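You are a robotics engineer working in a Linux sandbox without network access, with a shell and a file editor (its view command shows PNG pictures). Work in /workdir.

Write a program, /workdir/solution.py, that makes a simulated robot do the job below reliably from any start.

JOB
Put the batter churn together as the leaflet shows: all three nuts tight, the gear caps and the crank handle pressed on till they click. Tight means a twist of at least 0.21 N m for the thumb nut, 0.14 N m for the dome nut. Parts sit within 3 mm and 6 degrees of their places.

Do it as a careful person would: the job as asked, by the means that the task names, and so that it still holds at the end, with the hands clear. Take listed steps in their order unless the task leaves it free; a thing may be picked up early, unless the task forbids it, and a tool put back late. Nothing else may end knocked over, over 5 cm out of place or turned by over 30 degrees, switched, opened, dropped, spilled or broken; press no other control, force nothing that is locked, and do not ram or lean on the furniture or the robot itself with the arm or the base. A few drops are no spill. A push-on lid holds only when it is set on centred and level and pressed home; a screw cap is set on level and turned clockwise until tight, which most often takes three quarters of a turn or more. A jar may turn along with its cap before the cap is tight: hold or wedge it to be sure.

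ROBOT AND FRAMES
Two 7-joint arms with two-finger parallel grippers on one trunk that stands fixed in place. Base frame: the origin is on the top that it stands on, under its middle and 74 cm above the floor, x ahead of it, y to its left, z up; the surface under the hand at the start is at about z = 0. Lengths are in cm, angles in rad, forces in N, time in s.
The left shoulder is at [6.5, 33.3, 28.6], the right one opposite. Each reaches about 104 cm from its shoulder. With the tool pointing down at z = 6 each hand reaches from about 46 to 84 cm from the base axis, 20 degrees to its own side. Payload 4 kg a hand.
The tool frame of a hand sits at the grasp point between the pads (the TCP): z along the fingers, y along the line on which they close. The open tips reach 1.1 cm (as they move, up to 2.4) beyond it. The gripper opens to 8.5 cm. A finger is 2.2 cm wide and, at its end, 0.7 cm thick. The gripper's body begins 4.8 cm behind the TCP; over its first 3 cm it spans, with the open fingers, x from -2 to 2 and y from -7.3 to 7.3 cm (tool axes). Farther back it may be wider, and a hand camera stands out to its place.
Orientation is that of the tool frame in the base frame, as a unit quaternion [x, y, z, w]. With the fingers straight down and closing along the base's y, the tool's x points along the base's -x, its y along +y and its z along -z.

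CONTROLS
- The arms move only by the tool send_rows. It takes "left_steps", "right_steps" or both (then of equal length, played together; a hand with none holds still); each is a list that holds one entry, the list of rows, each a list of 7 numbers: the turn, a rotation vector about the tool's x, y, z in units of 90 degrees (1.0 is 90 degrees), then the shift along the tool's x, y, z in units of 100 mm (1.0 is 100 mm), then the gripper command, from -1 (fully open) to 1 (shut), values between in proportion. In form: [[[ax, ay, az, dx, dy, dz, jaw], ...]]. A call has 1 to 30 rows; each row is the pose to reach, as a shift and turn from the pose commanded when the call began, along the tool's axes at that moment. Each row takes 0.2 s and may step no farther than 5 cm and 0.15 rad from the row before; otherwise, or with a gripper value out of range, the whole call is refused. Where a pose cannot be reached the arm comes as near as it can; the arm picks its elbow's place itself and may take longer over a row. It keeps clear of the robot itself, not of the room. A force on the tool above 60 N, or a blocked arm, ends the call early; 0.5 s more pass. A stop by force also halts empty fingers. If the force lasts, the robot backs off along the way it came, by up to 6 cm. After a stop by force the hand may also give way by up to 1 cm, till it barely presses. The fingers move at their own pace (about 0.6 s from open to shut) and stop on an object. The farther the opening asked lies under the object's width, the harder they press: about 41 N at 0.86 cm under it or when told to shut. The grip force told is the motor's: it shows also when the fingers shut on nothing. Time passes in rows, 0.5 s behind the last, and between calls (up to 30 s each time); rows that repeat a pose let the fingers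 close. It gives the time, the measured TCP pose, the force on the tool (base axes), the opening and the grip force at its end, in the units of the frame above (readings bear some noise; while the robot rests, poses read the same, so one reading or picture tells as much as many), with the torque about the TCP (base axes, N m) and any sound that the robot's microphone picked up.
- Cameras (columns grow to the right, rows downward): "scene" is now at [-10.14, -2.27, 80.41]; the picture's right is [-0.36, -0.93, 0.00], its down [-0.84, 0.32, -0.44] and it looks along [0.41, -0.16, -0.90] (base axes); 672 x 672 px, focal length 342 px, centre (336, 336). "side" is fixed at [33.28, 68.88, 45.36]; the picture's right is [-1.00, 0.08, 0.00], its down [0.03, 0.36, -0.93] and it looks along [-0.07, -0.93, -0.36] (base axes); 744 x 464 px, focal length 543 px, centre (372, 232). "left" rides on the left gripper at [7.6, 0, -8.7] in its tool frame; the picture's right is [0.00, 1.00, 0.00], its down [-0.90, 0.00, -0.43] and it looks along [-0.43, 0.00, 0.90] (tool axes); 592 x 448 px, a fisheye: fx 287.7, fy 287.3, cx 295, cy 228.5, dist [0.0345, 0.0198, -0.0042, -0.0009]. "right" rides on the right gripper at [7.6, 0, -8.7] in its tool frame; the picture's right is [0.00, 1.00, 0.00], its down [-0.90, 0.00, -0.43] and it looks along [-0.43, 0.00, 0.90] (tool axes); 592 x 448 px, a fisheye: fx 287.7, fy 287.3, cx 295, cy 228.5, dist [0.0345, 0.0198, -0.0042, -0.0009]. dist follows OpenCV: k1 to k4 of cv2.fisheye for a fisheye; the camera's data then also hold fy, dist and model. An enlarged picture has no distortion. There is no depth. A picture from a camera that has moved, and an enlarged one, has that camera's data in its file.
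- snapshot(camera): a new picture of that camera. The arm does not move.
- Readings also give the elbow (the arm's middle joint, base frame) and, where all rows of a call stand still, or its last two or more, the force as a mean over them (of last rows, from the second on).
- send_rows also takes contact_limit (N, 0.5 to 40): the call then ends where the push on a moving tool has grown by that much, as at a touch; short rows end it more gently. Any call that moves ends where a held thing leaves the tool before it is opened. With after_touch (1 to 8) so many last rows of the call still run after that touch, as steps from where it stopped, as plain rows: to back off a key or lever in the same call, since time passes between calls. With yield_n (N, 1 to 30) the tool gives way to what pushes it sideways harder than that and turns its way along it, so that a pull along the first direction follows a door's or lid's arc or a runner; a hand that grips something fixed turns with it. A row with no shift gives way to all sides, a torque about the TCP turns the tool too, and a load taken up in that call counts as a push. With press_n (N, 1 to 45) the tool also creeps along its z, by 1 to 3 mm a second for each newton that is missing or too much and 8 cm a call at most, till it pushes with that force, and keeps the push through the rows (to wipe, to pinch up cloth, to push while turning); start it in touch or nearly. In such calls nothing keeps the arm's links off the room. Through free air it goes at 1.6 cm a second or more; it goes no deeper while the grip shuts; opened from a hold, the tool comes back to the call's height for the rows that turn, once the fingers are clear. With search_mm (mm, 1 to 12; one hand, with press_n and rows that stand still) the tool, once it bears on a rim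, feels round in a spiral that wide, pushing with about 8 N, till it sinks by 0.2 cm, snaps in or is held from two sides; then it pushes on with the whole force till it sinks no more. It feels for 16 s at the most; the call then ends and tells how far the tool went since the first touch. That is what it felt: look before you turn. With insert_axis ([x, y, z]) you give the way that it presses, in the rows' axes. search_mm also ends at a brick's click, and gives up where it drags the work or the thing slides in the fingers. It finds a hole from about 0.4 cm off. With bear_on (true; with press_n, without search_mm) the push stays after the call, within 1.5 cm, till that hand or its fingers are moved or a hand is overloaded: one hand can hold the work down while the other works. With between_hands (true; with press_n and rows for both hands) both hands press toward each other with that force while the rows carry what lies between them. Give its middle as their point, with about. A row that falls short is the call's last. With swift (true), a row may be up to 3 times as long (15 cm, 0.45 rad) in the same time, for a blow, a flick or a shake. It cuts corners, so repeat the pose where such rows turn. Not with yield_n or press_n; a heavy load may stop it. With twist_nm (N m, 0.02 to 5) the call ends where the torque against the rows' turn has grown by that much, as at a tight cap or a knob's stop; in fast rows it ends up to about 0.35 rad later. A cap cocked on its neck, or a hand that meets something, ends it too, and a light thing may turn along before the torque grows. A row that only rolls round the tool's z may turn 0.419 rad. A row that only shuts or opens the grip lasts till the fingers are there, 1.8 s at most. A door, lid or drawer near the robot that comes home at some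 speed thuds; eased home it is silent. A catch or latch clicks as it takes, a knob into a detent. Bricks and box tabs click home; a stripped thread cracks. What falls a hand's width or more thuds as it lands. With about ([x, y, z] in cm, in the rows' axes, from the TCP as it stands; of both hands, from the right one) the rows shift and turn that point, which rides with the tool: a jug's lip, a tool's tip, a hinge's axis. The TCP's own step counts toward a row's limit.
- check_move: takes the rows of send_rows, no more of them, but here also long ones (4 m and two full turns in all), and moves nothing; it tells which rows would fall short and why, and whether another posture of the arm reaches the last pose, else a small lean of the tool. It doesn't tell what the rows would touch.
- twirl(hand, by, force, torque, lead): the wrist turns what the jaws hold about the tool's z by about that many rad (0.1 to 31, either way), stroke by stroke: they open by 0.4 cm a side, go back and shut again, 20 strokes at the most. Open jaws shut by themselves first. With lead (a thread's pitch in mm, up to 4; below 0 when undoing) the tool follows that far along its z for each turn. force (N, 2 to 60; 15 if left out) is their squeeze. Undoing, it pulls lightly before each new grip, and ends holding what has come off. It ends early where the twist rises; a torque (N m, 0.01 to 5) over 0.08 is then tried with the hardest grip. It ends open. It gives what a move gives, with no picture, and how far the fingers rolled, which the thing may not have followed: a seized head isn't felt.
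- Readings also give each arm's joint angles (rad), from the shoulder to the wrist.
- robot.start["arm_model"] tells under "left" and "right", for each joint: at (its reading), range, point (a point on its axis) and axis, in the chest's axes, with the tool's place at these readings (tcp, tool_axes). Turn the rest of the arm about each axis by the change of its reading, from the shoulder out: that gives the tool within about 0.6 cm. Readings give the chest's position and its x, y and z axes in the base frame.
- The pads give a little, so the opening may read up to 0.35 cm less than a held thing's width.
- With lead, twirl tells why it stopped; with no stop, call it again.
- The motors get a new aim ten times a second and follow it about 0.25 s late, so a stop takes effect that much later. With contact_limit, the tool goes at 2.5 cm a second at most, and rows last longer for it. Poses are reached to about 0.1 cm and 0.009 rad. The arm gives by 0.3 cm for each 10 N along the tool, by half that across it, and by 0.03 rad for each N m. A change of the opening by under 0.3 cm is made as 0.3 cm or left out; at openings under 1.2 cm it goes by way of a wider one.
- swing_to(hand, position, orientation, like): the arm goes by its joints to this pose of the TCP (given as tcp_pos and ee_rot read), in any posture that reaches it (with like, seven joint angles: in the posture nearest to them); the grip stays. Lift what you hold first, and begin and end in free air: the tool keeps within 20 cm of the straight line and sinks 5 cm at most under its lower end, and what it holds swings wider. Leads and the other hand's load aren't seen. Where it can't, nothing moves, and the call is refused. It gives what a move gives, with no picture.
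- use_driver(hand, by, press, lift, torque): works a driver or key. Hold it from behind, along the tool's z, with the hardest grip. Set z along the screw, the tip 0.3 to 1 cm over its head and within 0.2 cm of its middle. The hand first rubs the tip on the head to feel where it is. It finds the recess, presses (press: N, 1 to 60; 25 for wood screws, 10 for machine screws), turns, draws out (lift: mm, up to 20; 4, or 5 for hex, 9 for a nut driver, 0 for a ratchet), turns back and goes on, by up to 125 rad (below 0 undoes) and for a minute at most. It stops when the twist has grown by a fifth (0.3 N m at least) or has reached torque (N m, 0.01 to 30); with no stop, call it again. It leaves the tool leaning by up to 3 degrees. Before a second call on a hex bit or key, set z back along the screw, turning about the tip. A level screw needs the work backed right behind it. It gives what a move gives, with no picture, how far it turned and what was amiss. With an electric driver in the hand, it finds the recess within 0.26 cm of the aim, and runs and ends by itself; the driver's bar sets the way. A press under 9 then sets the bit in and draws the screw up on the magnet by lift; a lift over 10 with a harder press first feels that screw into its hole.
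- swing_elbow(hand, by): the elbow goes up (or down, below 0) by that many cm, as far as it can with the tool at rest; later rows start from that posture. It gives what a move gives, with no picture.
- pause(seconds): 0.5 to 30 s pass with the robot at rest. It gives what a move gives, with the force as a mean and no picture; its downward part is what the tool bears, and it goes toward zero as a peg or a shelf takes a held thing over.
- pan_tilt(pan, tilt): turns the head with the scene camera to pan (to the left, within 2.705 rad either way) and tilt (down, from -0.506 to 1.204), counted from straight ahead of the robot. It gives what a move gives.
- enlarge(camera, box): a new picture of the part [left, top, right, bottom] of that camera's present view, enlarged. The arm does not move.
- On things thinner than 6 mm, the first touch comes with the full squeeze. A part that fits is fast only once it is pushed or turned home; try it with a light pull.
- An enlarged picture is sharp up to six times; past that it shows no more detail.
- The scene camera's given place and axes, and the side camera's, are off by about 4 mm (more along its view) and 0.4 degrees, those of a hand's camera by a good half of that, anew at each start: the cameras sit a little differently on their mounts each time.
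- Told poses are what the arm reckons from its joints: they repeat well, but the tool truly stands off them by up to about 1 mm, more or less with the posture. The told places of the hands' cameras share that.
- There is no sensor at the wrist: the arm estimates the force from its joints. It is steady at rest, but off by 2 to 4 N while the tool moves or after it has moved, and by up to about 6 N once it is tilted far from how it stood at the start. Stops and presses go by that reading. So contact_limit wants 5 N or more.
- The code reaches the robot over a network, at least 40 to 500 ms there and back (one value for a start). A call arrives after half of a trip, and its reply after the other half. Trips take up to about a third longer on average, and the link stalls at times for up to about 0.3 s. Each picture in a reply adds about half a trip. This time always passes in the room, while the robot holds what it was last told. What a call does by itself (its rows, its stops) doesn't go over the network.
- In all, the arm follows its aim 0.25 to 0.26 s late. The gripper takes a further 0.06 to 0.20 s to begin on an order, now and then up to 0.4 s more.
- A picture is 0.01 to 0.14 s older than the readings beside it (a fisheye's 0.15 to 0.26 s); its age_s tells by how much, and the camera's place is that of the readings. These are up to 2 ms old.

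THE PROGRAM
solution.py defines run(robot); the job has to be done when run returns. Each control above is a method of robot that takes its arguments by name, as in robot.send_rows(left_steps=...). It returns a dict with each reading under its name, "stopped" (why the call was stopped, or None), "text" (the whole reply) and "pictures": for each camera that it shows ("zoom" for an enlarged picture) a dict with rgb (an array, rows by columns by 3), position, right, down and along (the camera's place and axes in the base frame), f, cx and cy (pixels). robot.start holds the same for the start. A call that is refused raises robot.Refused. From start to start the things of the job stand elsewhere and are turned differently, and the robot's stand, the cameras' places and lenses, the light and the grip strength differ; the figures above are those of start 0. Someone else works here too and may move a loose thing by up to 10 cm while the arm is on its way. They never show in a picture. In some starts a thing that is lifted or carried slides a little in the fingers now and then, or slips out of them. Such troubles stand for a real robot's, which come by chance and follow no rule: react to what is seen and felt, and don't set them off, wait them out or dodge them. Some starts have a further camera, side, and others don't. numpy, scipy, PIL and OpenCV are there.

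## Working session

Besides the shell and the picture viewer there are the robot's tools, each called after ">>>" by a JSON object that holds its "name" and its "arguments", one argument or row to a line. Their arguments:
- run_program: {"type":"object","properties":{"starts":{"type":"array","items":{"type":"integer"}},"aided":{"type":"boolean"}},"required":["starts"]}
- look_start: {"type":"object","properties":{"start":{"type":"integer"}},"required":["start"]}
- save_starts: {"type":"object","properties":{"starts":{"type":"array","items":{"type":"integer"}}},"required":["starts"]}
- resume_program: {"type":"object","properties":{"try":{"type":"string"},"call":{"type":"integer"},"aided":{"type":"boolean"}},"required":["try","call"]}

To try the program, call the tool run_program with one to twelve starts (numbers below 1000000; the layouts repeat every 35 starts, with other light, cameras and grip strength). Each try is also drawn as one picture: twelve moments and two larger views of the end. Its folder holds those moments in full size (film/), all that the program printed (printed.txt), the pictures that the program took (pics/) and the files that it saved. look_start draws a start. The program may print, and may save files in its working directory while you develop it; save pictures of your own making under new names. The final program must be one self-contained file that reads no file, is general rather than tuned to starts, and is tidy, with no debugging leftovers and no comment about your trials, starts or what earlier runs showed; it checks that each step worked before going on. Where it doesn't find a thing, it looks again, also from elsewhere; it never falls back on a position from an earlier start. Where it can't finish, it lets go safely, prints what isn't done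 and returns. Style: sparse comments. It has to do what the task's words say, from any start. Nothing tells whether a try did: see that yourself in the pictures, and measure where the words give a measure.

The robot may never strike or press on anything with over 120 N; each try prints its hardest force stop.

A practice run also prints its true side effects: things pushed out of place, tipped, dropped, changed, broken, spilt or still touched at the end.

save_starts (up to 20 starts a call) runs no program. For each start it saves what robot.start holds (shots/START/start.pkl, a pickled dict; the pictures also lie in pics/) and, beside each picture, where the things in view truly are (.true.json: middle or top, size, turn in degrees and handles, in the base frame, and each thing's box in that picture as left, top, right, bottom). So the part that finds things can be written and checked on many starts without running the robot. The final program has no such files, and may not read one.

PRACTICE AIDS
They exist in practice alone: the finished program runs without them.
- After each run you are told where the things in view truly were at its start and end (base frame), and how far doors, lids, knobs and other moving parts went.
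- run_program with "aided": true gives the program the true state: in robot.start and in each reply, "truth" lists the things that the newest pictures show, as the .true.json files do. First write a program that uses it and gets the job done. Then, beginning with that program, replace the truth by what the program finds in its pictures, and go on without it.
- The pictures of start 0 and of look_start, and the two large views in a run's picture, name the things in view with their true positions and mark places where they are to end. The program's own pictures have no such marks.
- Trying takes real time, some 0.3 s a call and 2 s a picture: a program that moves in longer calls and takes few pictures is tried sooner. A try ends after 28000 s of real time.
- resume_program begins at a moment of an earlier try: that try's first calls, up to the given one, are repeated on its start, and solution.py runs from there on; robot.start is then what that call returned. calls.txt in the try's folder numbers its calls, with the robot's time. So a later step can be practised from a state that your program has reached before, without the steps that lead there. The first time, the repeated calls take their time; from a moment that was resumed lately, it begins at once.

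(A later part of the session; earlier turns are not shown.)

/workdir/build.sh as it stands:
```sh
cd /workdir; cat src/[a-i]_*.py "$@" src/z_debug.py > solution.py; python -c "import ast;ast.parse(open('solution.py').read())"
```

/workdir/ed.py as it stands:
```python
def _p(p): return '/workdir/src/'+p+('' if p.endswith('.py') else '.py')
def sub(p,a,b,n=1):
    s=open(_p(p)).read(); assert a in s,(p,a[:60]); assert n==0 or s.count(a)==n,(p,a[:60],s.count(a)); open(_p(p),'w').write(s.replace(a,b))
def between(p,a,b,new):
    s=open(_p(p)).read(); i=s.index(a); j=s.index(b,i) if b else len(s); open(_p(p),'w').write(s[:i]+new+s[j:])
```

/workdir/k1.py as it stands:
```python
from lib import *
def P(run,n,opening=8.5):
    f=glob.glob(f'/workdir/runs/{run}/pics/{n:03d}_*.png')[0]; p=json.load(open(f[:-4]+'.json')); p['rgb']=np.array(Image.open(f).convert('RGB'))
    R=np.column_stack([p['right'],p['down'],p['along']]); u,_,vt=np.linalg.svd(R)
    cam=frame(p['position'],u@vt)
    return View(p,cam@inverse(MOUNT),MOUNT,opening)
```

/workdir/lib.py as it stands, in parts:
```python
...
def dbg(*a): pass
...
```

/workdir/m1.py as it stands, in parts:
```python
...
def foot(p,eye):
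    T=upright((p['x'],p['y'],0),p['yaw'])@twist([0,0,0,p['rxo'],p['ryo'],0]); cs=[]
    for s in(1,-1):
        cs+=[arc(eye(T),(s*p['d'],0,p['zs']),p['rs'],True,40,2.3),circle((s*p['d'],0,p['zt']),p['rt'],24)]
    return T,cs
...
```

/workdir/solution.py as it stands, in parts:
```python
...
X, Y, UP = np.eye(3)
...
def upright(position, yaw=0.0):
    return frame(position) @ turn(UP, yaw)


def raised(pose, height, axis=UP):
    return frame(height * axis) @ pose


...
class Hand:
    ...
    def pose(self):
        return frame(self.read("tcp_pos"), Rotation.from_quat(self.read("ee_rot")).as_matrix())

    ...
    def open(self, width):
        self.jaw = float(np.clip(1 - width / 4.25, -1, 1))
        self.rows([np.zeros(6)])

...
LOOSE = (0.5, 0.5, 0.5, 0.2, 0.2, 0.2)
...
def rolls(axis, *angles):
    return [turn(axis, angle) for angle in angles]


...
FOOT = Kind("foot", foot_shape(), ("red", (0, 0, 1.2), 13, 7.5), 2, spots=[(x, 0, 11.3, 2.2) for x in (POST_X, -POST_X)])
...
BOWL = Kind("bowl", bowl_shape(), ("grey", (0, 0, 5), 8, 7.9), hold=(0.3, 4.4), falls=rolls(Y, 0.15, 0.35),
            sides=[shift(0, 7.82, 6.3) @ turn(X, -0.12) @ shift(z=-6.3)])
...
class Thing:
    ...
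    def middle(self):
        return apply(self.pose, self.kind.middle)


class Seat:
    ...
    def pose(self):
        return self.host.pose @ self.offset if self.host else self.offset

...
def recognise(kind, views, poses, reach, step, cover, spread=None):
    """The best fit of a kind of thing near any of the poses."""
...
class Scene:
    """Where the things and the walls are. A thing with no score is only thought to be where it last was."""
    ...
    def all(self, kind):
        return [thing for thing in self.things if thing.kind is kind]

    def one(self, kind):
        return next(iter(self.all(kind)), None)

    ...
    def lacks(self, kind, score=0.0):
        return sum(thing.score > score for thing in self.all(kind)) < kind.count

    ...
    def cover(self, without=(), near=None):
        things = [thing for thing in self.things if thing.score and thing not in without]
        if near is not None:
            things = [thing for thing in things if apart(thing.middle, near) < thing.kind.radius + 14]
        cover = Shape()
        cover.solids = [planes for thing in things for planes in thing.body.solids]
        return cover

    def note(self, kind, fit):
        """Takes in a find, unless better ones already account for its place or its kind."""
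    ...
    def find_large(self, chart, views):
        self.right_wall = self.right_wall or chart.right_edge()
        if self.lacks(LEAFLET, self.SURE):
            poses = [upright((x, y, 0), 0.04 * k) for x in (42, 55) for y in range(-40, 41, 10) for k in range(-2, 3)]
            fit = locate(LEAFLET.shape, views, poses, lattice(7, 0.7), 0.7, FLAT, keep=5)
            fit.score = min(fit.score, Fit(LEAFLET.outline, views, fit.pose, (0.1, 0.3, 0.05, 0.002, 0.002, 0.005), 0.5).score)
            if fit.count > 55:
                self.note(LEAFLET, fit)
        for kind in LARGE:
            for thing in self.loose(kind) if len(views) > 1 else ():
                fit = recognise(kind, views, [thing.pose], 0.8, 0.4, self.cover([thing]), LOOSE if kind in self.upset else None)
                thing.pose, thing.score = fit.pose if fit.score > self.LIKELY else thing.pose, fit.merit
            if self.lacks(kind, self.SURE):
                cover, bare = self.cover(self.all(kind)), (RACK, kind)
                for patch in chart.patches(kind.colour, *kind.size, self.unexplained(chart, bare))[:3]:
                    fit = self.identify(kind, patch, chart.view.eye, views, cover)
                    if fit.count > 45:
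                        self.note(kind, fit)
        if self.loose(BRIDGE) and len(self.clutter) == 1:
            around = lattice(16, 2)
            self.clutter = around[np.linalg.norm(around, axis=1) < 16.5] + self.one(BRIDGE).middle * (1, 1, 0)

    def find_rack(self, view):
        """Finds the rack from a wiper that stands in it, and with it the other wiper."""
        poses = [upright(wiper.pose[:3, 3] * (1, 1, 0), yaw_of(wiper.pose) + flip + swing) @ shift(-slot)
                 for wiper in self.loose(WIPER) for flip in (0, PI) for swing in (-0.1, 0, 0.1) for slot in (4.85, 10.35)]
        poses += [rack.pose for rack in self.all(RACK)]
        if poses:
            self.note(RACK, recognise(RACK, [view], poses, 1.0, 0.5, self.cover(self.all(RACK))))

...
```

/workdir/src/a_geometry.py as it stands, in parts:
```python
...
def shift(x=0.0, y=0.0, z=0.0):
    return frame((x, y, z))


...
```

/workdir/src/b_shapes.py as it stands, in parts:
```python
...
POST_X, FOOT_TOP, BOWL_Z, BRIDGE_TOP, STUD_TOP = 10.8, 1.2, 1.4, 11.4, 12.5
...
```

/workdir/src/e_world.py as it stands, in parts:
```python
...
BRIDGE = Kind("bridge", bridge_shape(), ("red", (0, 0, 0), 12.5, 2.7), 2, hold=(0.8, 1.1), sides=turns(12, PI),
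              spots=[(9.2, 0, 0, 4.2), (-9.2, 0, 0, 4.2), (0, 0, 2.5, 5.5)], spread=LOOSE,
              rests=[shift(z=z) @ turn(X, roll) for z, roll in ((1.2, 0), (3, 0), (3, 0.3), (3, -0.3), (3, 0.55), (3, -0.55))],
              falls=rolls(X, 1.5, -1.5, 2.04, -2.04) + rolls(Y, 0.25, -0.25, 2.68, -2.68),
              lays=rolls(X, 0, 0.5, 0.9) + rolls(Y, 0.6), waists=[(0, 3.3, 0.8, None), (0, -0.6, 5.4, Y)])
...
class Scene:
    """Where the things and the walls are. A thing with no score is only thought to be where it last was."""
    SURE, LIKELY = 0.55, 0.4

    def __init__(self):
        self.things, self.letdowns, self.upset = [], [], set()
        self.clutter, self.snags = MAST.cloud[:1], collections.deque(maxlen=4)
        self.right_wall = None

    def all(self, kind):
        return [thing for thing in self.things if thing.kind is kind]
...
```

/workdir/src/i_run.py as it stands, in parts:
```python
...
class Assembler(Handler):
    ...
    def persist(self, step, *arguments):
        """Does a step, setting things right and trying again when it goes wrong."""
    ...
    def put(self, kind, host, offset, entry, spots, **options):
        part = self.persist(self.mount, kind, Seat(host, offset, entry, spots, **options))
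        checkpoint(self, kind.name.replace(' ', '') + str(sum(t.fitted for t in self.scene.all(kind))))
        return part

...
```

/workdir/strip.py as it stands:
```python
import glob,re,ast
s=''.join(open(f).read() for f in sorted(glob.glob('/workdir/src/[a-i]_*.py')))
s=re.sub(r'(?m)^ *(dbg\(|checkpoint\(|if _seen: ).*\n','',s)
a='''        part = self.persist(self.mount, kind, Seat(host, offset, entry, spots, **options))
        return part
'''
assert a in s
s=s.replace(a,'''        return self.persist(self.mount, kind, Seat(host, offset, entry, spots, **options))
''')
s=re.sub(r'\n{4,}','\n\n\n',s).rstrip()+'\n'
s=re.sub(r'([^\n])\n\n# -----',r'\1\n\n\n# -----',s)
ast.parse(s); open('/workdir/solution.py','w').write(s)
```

```bash
cd /workdir; grep -n "BOWL_Z\b.*=\|FOOT_TOP.*=" src/b_shapes.py; grep -n "def bowl_shape" -A8 src/b_shapes.py; python - <<'E'
from ed import *
sub('e_world','''                    if fit.count > 45:
                        self.note(kind, fit)
''','''                    if fit.count > 45:
                        self.note(kind, fit)
            if kind in self.upset and self.lacks(kind, self.SURE):
                self.find_on_foot(kind, views)
''')
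sub('e_world','''    def find_rack(self, view):''','''    def find_on_foot(self, kind, views):
        """Looks for a bowl or bridge that has dropped onto the foot or its posts."""
        seated = raised(self.one(FOOT).pose, BOWL_Z if kind is BOWL else BRIDGE_TOP)
        poses = [raised(seated, z) @ way for z in (0, 0.7, 1.4) for way in rolls(UP, -0.1, 0, 0.1)]
        fit = recognise(kind, views, poses, 4, 0.5, self.cover(self.all(kind)), LOOSE)
        dbg('  on foot', kind.name, fit.pose[:3, 3], round(fit.score, 2), fit.count)
        if fit.count > 45:
            self.note(kind, fit)

    def find_rack(self, view):''')
E
python strip.py; cat lib.py | head -20; ls runs/038_start213/pics | grep -E "_(left|right).png" | paste -s | cut -c1-700
cat > k7.py <<'E'
from k1 import *
import solution as S, time
run='038_start213'
ns=[int(f.split('/')[-1][:3]) for f in sorted(glob.glob(f'/workdir/runs/{run}/pics/*_left.png')+glob.glob(f'/workdir/runs/{run}/pics/*_right.png'))]
for n in ns[:34]:
    sc=S.Scene(); f=S.Thing(S.FOOT,S.upright((35.7,-18.8,0),np.radians(-122))); f.fitted=True; sc.things=[f]
    v=P(run,n); out=[]
    for k in (S.BOWL,S.BRIDGE):
        t=time.time(); sc.find_on_foot(k,[v]); b=sc.one(k); out.append((k.name,b and (b.middle.round(1).tolist(),round(b.score,2)),round(time.time()-t,1)))
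    print(n,out)
E
timeout 100 python k7.py
```

```text
175:POST_X, FOOT_TOP, BOWL_Z, BRIDGE_TOP, STUD_TOP = 10.8, 1.2, 1.4, 11.4, 12.5
200:    shape = Shape(0.6).prism(oblong(13, 7.5, 2.5), 0, FOOT_TOP, tone=RED, crease=UNSEEN, base=False)
207:def bowl_shape():
208-    shape = Shape(0.5).circle(8.24, 7.6, slope=-9).circle(5.84, 0.22, tones=(ANY, ANY)).slab(ring(6.0, 16), 0, 0.1)
209-    walls = ((6.0, 0.05), (6.1, 0), (7.3, 2), (7.4, 2)), ((7.3, 2), (7.4, 2), (8.0, 7.5), (8.2, 7.5))
210-    for k, wall in itertools.product(range(16), walls):
211-        shape.solid(np.array([r * heading((k + side) * PI / 8) + z * UP for side in (0, 1) for r, z in wall]))
212-    return shape
213-
214-
215-def bridge_shape():
import glob,pickle,json
from PIL import Image
for _f in sorted(glob.glob('/workdir/src/[a-i]_*.py')): exec(compile(open(_f).read(),_f,'exec'))
np.set_printoptions(precision=2,suppress=True,linewidth=170)
from tr import truth
def views_of(run):
    return [(s,View(p,T,MOUNT,8.5),q) for s,p,T,q in pickle.load(open(run+'/survey.pkl','rb'))]
def draw(view,shape,pose,im=None,col=(0,255,255),gain=1.3):
    im=np.clip(view.rgb*gain,0,255).astype(np.uint8) if im is None else im
    for u in view.sight(shape,pose)[1]: cv2.circle(im,(int(u[0]*16),int(u[1]*16)),14,col,-1,cv2.LINE_AA,4)
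    return im
def save(ims,cols,w=None,name='m'):
    ims=[cv2.resize(m,(w,int(m.shape[0]*w/m.shape[1])),interpolation=cv2.INTER_AREA) if w else m for m in ims]
    h=max(m.shape[0] for m in ims); w=max(m.shape[1] for m in ims); W=np.zeros((h*((len(ims)+cols-1)//cols),w*cols,3),np.uint8)
    for i,m in enumerate(ims): W[i//cols*h:i//cols*h+m.shape[0],i%cols*w:i%cols*w+m.shape[1]]=m
    Image.fromarray(W).save(f'/workdir/pics/{name}.png')
def dbg(*a): pass
def V(run,n):
    p,tool,mount,opening,arms=pickle.load(open(f'/workdir/runs/{run}/v/{n}.pkl','rb')); p['rgb']=cv2.imdecode(p['rgb'],1)
    a=Shape(); a.solids=arms or []
000_left.png	000_right.png	010_left.png	050_right.png	062_left.png	080_right.png	094_right.png	101_right.png	107_right.png	113_right.png	118_right.png	124_right.png	135_left.png	140_left.png	146_left.png	151_left.png	157_left.png	169_right.png	174_right.png	181_right.png	185_right.png	186_right.png	200_right.png	203_right.png	207_right.png	210_right.png	214_right.png	221_left.png	227_right.png	233_left.png	239_right.png	243_right.png	246_right.png	250_right.png	253_right.png	257_right.png	263_left.png	269_right.png	275_left.png	280_right.png	284_right.png	287_right.png	290_right.png	294_right.png	297_right.png	304_left.png	309_right.png	315_left.png	320_right.png	324_right.png	327_right.png	
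0 [('bowl', ([35.2, -18.2, 5.2], np.float64(0.64)), 0.1), ('bridge', None, 0.1)]
0 [('bowl', ([35.2, -18.2, 5.2], np.float64(0.64)), 0.1), ('bridge', None, 0.1)]
10 [('bowl', ([35.4, -17.3, 6.8], np.float64(0.49)), 0.1), ('bridge', None, 0.2)]
50 [('bowl', ([36.2, -18.8, 5.9], np.float64(0.41)), 0.1), ('bridge', None, 0.2)]
62 [('bowl', None, 0.0), ('bridge', None, 0.0)]
80 [('bowl', ([35.2, -18.1, 6.2], np.float64(0.41)), 0.1), ('bridge', None, 0.2)]
94 [('bowl', None, 0.0), ('bridge', None, 0.0)]
101 [('bowl', None, 0.1), ('bridge', None, 0.1)]
107 [('bowl', None, 0.1), ('bridge', None, 0.1)]
113 [('bowl', None, 0.1), ('bridge', None, 0.1)]
118 [('bowl', None, 0.1), ('bridge', None, 0.1)]
124 [('bowl', ([35.2, -17.8, 5.5], np.float64(0.49)), 0.1), ('bridge', None, 0.2)]
135 [('bowl', None, 0.1), ('bridge', None, 0.1)]
140 [('bowl', None, 0.1), ('bridge', None, 0.1)]
146 [('bowl', None, 0.1), ('bridge', None, 0.1)]
151 [('bowl', ([36.2, -18.1, 6.2], np.float64(0.51)), 0.1), ('bridge', None, 0.2)]
157 [('bowl', None, 0.1), ('bridge', None, 0.1)]
169 [('bowl', None, 0.0), ('bridge', None, 0.1)]
174 [('bowl', None, 0.0), ('bridge', None, 0.0)]
181 [('bowl', None, 0.0), ('bridge', None, 0.0)]
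185 [('bowl', None, 0.1), ('bridge', None, 0.1)]
186 [('bowl', None, 0.1), ('bridge', None, 0.1)]
200 [('bowl', ([36.0, -19.2, 5.0], np.float64(0.86)), 0.1), ('bridge', None, 0.2)]
203 [('bowl', ([36.2, -18.7, 5.0], np.float64(0.83)), 0.1), ('bridge', None, 0.2)]
207 [('bowl', ([35.3, -18.5, 5.1], np.float64(0.86)), 0.1), ('bridge', None, 0.2)]
210 [('bowl', ([36.2, -19.1, 4.9], np.float64(0.81)), 0.1), ('bridge', None, 0.2)]
214 [('bowl', ([35.4, -19.2, 4.9], np.float64(0.72)), 0.1), ('bridge', None, 0.2)]
221 [('bowl', None, 0.0), ('bridge', None, 0.0)]
227 [('bowl', ([34.9, -19.0, 5.1], np.float64(0.78)), 0.1), ('bridge', None, 0.1)]
233 [('bowl', None, 0.0), ('bridge', None, 0.0)]
239 [('bowl', None, 0.0), ('bridge', None, 0.0)]
243 [('bowl', ([36.2, -19.0, 4.9], np.float64(0.84)), 0.1), ('bridge', None, 0.2)]
246 [('bowl', ([35.4, -18.6, 5.1], np.float64(0.81)), 0.1), ('bridge', None, 0.2)]
250 [('bowl', ([36.2, -18.7, 5.1], np.float64(0.86)), 0.1), ('bridge', None, 0.2)]
```

```bash
cd /workdir; grep -n "merit\b.*=\|weakest.*=" src/c_vision.py; cat > k8.py <<'E'
from k1 import *
import sys
F={211:(20.9,15.5,88),212:(29.5,14.5,12),213:(35.7,-18.8,-122),214:(26.5,6.7,11),215:(26.7,-17.1,115),216:(32.7,2,-15),217:(30,4.5,-6),218:(27.1,14.3,-96),219:(30.1,-18.8,-98),220:(31.1,-17.6,47)}
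for s,(x,y,a) in F.items():
    run=f'038_start{s}'
    ns=sorted({int(f.split('/')[-1][:3]) for f in glob.glob(f'/workdir/runs/{run}/pics/*_left.png')+glob.glob(f'/workdir/runs/{run}/pics/*_right.png')})
    out=[]
    for n in ns[1:30]:
        sc=Scene(); f=Thing(FOOT,upright((x,y,0),np.radians(a))); f.fitted=True; sc.things=[f]
        got=[]; sc.note=lambda k,fit:got.append(fit)
        sc.find_on_foot(BOWL,[P(run,n)])
        if got and got[0].merit>0.45: out.append(f'{n}:{got[0].merit*100:.0f}/{got[0].weakest*100:.0f}/{got[0].count}')
    print(s,' '.join(out),flush=True)
E
timeout 80 python k8.py
```

```text
107:        merit = peaks * np.sqrt(np.maximum(strength[:, 1:-1], 0)) * np.exp(-0.5 * (steps[1:-1] / (0.6 * reach)) ** 2)
182:        self.pose, self.score, self.weakest, self.count = pose, 0.0, 0.0, 0
202:        self.weakest = (hits @ facing / (facing.sum(0) + 1)).min()
211 83:45/44/144 137:81/71/124 166:55/30/83 169:56/31/84 230:45/24/140 269:46/25/100 289:46/21/140 323:53/39/120 360:45/37/123 401:54/46/109
212 34:55/49/59 139:79/55/78 173:75/63/133 216:51/31/113 233:57/32/100 272:45/20/120 291:49/25/140 327:61/48/144 364:49/36/135 474:54/44/116
213 10:49/46/108 124:49/46/144 151:51/43/144 200:86/83/144 203:83/72/140 207:86/80/142 210:81/65/115 214:72/65/97 227:78/53/61
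214 42:53/46/80 107:47/36/144 169:75/65/124 199:56/40/137 201:57/39/137 202:59/43/137 246:57/42/78 306:52/27/144 328:52/27/100
215 8:46/42/128 37:54/42/117 141:53/31/51 172:75/58/125 205:67/54/144 249:53/28/144 270:46/21/58 310:53/31/125 375:66/43/113 409:64/40/131
216 41:48/45/122 159:78/74/124 192:66/53/144 236:55/32/144 253:60/37/116 305:51/26/79 342:52/33/114 382:73/53/117
217 57:52/44/88 141:46/38/108 159:79/73/128 194:61/47/144 256:56/31/71 296:65/46/144 316:50/25/101 389:69/47/131 411:46/26/50 428:63/48/144
218 32:49/43/98 101:47/40/144 148:75/57/124 180:80/69/144 243:48/23/140 304:46/21/141 340:58/33/95 377:62/37/76 419:64/39/109
219 22:58/48/133 62:52/44/144 68:47/42/144 97:48/40/144 103:46/38/144 144:74/60/121 179:80/70/144 221:50/25/114 239:49/26/127 276:52/27/144 333:68/45/121 368:59/35/121
220 8:54/48/137 67:46/41/144 103:46/38/135 151:79/64/121 180:60/46/135 300:56/33/144 339:57/35/144 375:58/49/140 409:61/48/144 450:62/41/118
```

```bash
cd /workdir; python - <<'E'
from ed import *
sub('e_world','''        if fit.count > 45:
            self.note(kind, fit)

    def find_rack''','''        if fit.count > 45 and fit.score > self.UNMISTAKABLE:
            self.note(kind, fit)

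    def find_rack''')
sub('e_world','SURE, LIKELY = 0.55, 0.4','UNMISTAKABLE, SURE, LIKELY = 0.7, 0.55, 0.4')
sub('e_world','self.find_on_foot(kind, views)','self.find_on_foot(kind, views[-1:])')
sub('e_world','if kind in self.upset and self.lacks(kind, self.SURE):\n                self.find_on_foot','if kind in self.upset and self.lacks(kind, self.SURE) and self.one(FOOT):\n                self.find_on_foot')
E
cat > src/x_test.py <<'E'
def run(robot):
    w=Assembler(robot); foot=Thing(FOOT,upright((35.7,-18.8,0),np.radians(-122))); foot.fitted=True; w.scene.things.append(foot)
    b=Thing(BRIDGE,upright((17.4,13.5,1.5),np.radians(-50)),0.0); w.scene.things.append(b); w.scene.right_wall=-85.0
    w.scene.things.append(Thing(BOWL,upright((35.7,-18.8,8),0),0.0))
    w.persist(w.search,w.scene.one(BOWL))
    bowl=w.put(BOWL, foot, shift(z=BOWL_Z), 1.0, FOOT.spots - (0, 0, BOWL_Z, 0)); print('bowl done',bowl.middle)
E
grep -n "def right_edge" -A16 src/c_vision.py | tail -5; sh build.sh src/x_test.py; echo ok
```

```text
272-        return self.YS[rise.argmax()] if rise.max() > 0.55 else None
273-
274-
275-def ramp(values, none, full):
276-    return np.clip((values - none) / (full - none), 0, 1)
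ok
```

>>> {"name": "resume_program", "arguments": {
  "try": "038_start213",
  "call": 166,
  "aided": false
}}

```text
start 213: the program ran to its end; ended at 334 s after 0 calls; force stops 0; side effects: none; picture: runs/039_start213/film.png
truly, at the start (base frame, cm): churn foot middle [35.7, -18.8, 6.3], turned -122.0 degrees; steel mixing bowl middle [46.2, 13.1, 3.8], turned 100.0 degrees; churn bridge middle [17.4, 13.5, 4.1], turned -50.0 degrees; wire beater middle [46.4, -40.7, 6.6], turned -90.0 degrees; bowl wiper middle [46.4, -54.0, 5.3], turned -90.0 degrees; small gear middle [21.9, -45.8, 1.3], turned -74.0 degrees; wire beater middle [60.1, -56.1, 1.6], turned 175.0 degrees; bowl wiper middle [46.4, -59.5, 5.3], turned -90.0 degrees; small gear middle [23.5, -51.2, 1.3], turned -74.0 degrees; large gear middle [33.1, -54.6, 2.7], turned -74.0 degrees; crank arm middle [33.3, -63.8, 1.7], turned -74.0 degrees; gear cap middle [27.0, -44.4, 1.1], turned -74.0 degrees; thumb nut middle [25.0, -56.6, 1.0], turned -74.0 degrees; gear cap middle [28.4, -49.2, 1.1], turned -74.0 degrees; thumb nut middle [26.6, -62.2, 1.0], turned -74.0 degrees; crank handle middle [28.1, -67.6, 2.2], turned -74.0 degrees
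truly, at the end (base frame, cm): churn foot middle [35.7, -18.8, 6.3], turned -122.0 degrees; steel mixing bowl middle [35.8, -19.0, 5.2], turned 105.0 degrees; churn bridge middle [17.4, 13.5, 4.1], turned -50.0 degrees; wire beater middle [46.4, -40.7, 6.6], turned -90.0 degrees; bowl wiper middle [46.4, -54.0, 5.3], turned -90.0 degrees; small gear middle [21.9, -45.8, 1.3], turned -74.0 degrees; wire beater middle [60.1, -56.1, 1.6], turned 175.0 degrees; bowl wiper middle [46.4, -59.5, 5.3], turned -90.0 degrees; small gear middle [23.5, -51.2, 1.3], turned -74.0 degrees; large gear middle [33.1, -54.6, 2.7], turned -74.0 degrees; crank arm middle [33.3, -63.8, 1.7], turned -74.0 degrees; gear cap middle [27.0, -44.4, 1.1], turned -74.0 degrees; thumb nut middle [25.0, -56.6, 1.0], turned -74.0 degrees; gear cap middle [28.4, -49.2, 1.1], turned -74.0 degrees; thumb nut middle [26.6, -62.2, 1.0], turned -74.0 degrees; crank handle middle [28.1, -67.6, 2.2], turned -74.0 degrees
KeyError: 'left'
```

>>> {"name": "save_starts", "arguments": {
  "starts": [213]
}}

```text
shots/213: start.pkl, pics/000_scene.true.json, pics/000_right.true.json, pics/000_left.true.json, pics/000_side.true.json
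```

```bash
cd /workdir; sed -i "s|    w=Assembler(robot); foot|    robot.start={**pickle.load(open('/workdir/shots/213/start.pkl','rb')),**{k:v for k,v in robot.start.items() if k!='pictures'}}\n    w=Assembler(robot); foot|" src/x_test.py; sed -i "s/; w.scene.right_wall=-85.0//" src/x_test.py; cat src/x_test.py; sh build.sh src/x_test.py; ls shots/213
```

```text
def run(robot):
    robot.start={**pickle.load(open('/workdir/shots/213/start.pkl','rb')),**{k:v for k,v in robot.start.items() if k!='pictures'}}
    w=Assembler(robot); foot=Thing(FOOT,upright((35.7,-18.8,0),np.radians(-122))); foot.fitted=True; w.scene.things.append(foot)
    b=Thing(BRIDGE,upright((17.4,13.5,1.5),np.radians(-50)),0.0); w.scene.things.append(b)
    w.scene.things.append(Thing(BOWL,upright((35.7,-18.8,8),0),0.0))
    w.persist(w.search,w.scene.one(BOWL))
    bowl=w.put(BOWL, foot, shift(z=BOWL_Z), 1.0, FOOT.spots - (0, 0, BOWL_Z, 0)); print('bowl done',bowl.middle)
pics
start.pkl
```

>>> {"name": "resume_program", "arguments": {
  "try": "038_start213",
  "call": 166,
  "aided": false
}}

```text
start 213: the program ran to its end; ended at 615 s after 102 calls; force stops 0; side effects: none; picture: runs/041_start213/film.png
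truly, at the start (base frame, cm): churn foot middle [35.7, -18.8, 6.3], turned -122.0 degrees; steel mixing bowl middle [46.2, 13.1, 3.8], turned 100.0 degrees; churn bridge middle [17.4, 13.5, 4.1], turned -50.0 degrees; wire beater middle [46.4, -40.7, 6.6], turned -90.0 degrees; bowl wiper middle [46.4, -54.0, 5.3], turned -90.0 degrees; small gear middle [21.9, -45.8, 1.3], turned -74.0 degrees; wire beater middle [60.1, -56.1, 1.6], turned 175.0 degrees; bowl wiper middle [46.4, -59.5, 5.3], turned -90.0 degrees; small gear middle [23.5, -51.2, 1.3], turned -74.0 degrees; large gear middle [33.1, -54.6, 2.7], turned -74.0 degrees; crank arm middle [33.3, -63.8, 1.7], turned -74.0 degrees; gear cap middle [27.0, -44.4, 1.1], turned -74.0 degrees; thumb nut middle [25.0, -56.6, 1.0], turned -74.0 degrees; gear cap middle [28.4, -49.2, 1.1], turned -74.0 degrees; thumb nut middle [26.6, -62.2, 1.0], turned -74.0 degrees; crank handle middle [28.1, -67.6, 2.2], turned -74.0 degrees
truly, at the end (base frame, cm): churn foot middle [35.7, -18.8, 6.3], turned -122.0 degrees; steel mixing bowl middle [35.7, -18.9, 5.2], turned 57.0 degrees; churn bridge middle [17.4, 13.5, 4.1], turned -50.0 degrees; wire beater middle [46.4, -40.7, 6.6], turned -90.0 degrees; bowl wiper middle [46.4, -54.0, 5.3], turned -90.0 degrees; small gear middle [21.9, -45.8, 1.3], turned -74.0 degrees; wire beater middle [60.1, -56.1, 1.6], turned 175.0 degrees; bowl wiper middle [46.4, -59.5, 5.3], turned -90.0 degrees; small gear middle [23.5, -51.2, 1.3], turned -74.0 degrees; large gear middle [33.1, -54.6, 2.7], turned -74.0 degrees; crank arm middle [33.3, -63.8, 1.7], turned -74.0 degrees; gear cap middle [27.0, -44.4, 1.1], turned -74.0 degrees; thumb nut middle [25.0, -56.6, 1.0],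 turned -74.0 degrees; gear cap middle [28.4, -49.2, 1.1], turned -74.0 degrees; thumb nut middle [26.6, -62.2, 1.0], turned -74.0 degrees; crank handle middle [28.1, -67.6, 2.2], turned -74.0 degrees
Setting right: the bowl is not where it was.
bowl done [ 36.15 -19.13   5.15]
```

```bash
cd /workdir; python strip.py; grep -v "^   #\|  small\|FOUND" runs/041_start213/log.txt | cut -c1-190 | head -70
```

```text
  leaflet [ 52.78 -23.93] 0.85 84
  large tray [ 30.  -54.7] 0.81 89
  large tray [48.9 50.6] 0.6 32
  large bridge [19.2 11.9] 0.64 134
  large bowl [ 28.2 -48.4] 0.38 90
  large bowl [48.9 45.2] 0.21 43
  large bowl [75.9 13.7] 0.4 52
  on foot bowl [ 36.16 -19.34   1.29] 0.84 144
vantage 1 right [ 34.89 -13.24  27.99] lacking ['wiper', 'crank arm', 'crank handle', 'beater']
  large tray [ 29.1 -54.7] 0.47 218
  large bowl [ 27.3 -47.5] 0.26 214
  large bowl [72.3 34.4] 0.48 40
  large bowl [ 46.2 -25.9] 0.2 197
  on foot bowl [ 35.47 -18.67   1.34] 0.86 142
vantage 2 right [ 34.86 -13.25  28.  ] lacking ['tray', 'wiper', 'beater']
  large bowl [ 28.2 -48.4] 0.37 154
  on foot bowl [ 35.61 -19.38   1.17] 0.8 143
vantage 3 right [ 39.46 -22.65  27.99] lacking ['tray', 'wiper']
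  large tray [ 30.  -54.7] 0.51 362
vantage 4 right [ 41.02 -33.    27.99] lacking []
===== bowl left 0.34 lean 0.12 [ 36.09 -19.16   4.4 ]
far bowl 22 0.62 72 [-0.01 -0.31  0.   -0.    0.   -0.03]
near 23 0.56 131 0.33 [ 35.89 -18.84   0.48] tilt 0.048
TROUBLE the bowl is not where it was
  large tray [ 30.  -54.7] 0.79 90
  large bowl [ 28.2 -48.4] 0.37 55
  on foot bowl [ 36.3  -19.09   1.18] 0.84 144
vantage 1 right [ 32.75 -24.77  28.03] lacking []
  large tray [ 29.1 -53.8] 0.68 164
  large bowl [ 27.3 -48.4] 0.3 179
  large bowl [75.9 11.9] 0.34 49
  on foot bowl [ 35.54 -18.69   1.31] 0.81 144
vantage 2 right [ 32.74 -24.8   28.  ] lacking ['tray']
vantage 3 right [ 34.9  -13.23  27.95] lacking ['tray']
vantage 4 right [ 34.96 -13.23  33.98] lacking []
===== bowl right 0.48 lean 0.12 [ 36.15 -18.84   4.05]
far bowl 28 0.5 66 [-0.17  0.11  0.02 -0.   -0.    0.03]
near 29 0.48 125 0.51 [ 36.36 -18.8    0.44] tilt 0.007
grip 0.48
held 30 29/18 31/16 71/65 40/28 2 [ 0.79  0.66 -5.57  0.01  0.19  0.2 ] grip [0.142, 7.074, 7.662, -0.857, 2.988, 0.168]
held 31 61/47 66/53 74/58 36/28 1 [-0.03  0.53 -0.04  0.02 -0.02  0.02] grip [0.191, 7.151, 7.09, -0.89, 2.998, 0.179]
track 32 0.67 129 [ 2.01  3.44 -0.15  0.    0.   -0.06]
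seat 33 0.27 199 [ 0.21 -0.62 -0.48  0.   -0.   -0.05]
held 37 76/69 76/72 75/71 43/31 0 [ 0.    0.06 -0.    0.01 -0.   -0.01] grip [0.162, 7.207, 7.136, -0.893, 2.994, 0.181]
track 38 0.68 132 [-1.6   2.13 -0.22  0.    0.    0.14]
seat 39 0.42 149 [ 0.08 -0.77 -1.23  0.01 -0.   -0.07]
lowered -0.12 [-0.6  1.4]
confirm 43 0.46 0.9 116 [ 0.17 -0.2   0.46  0.01  0.03 -0.  ] [ 36.06 -19.08   1.32]
CHECKPOINT bowl1 call 102 real 297
CHECKPOINT end call 102 real 297
real 297 cpu 72 calls 102 pics 42
```

```bash
cd /workdir; diff final_v4.py solution.py; cp solution.py final_v5.py; cp -r src src_bak12; python -c "import solution"; grep -c "dbg\|checkpoint\|pickle\|open('" solution.py
```

```text
1156c1156
<     SURE, LIKELY = 0.55, 0.4
---
>     UNMISTAKABLE, SURE, LIKELY = 0.7, 0.55, 0.4
1303a1304,1305
>             if kind in self.upset and self.lacks(kind, self.SURE) and self.one(FOOT):
>                 self.find_on_foot(kind, views[-1:])
1306a1309,1316
> 
>     def find_on_foot(self, kind, views):
>         """Looks for a bowl or bridge that has dropped onto the foot or its posts."""
>         seated = raised(self.one(FOOT).pose, BOWL_Z if kind is BOWL else BRIDGE_TOP)
>         poses = [raised(seated, z) @ way for z in (0, 0.7, 1.4) for way in rolls(UP, -0.1, 0, 0.1)]
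>         fit = recognise(kind, views, poses, 4, 0.5, self.cover(self.all(kind)), LOOSE)
>         if fit.count > 45 and fit.score > self.UNMISTAKABLE:
>             self.note(kind, fit)
0
```

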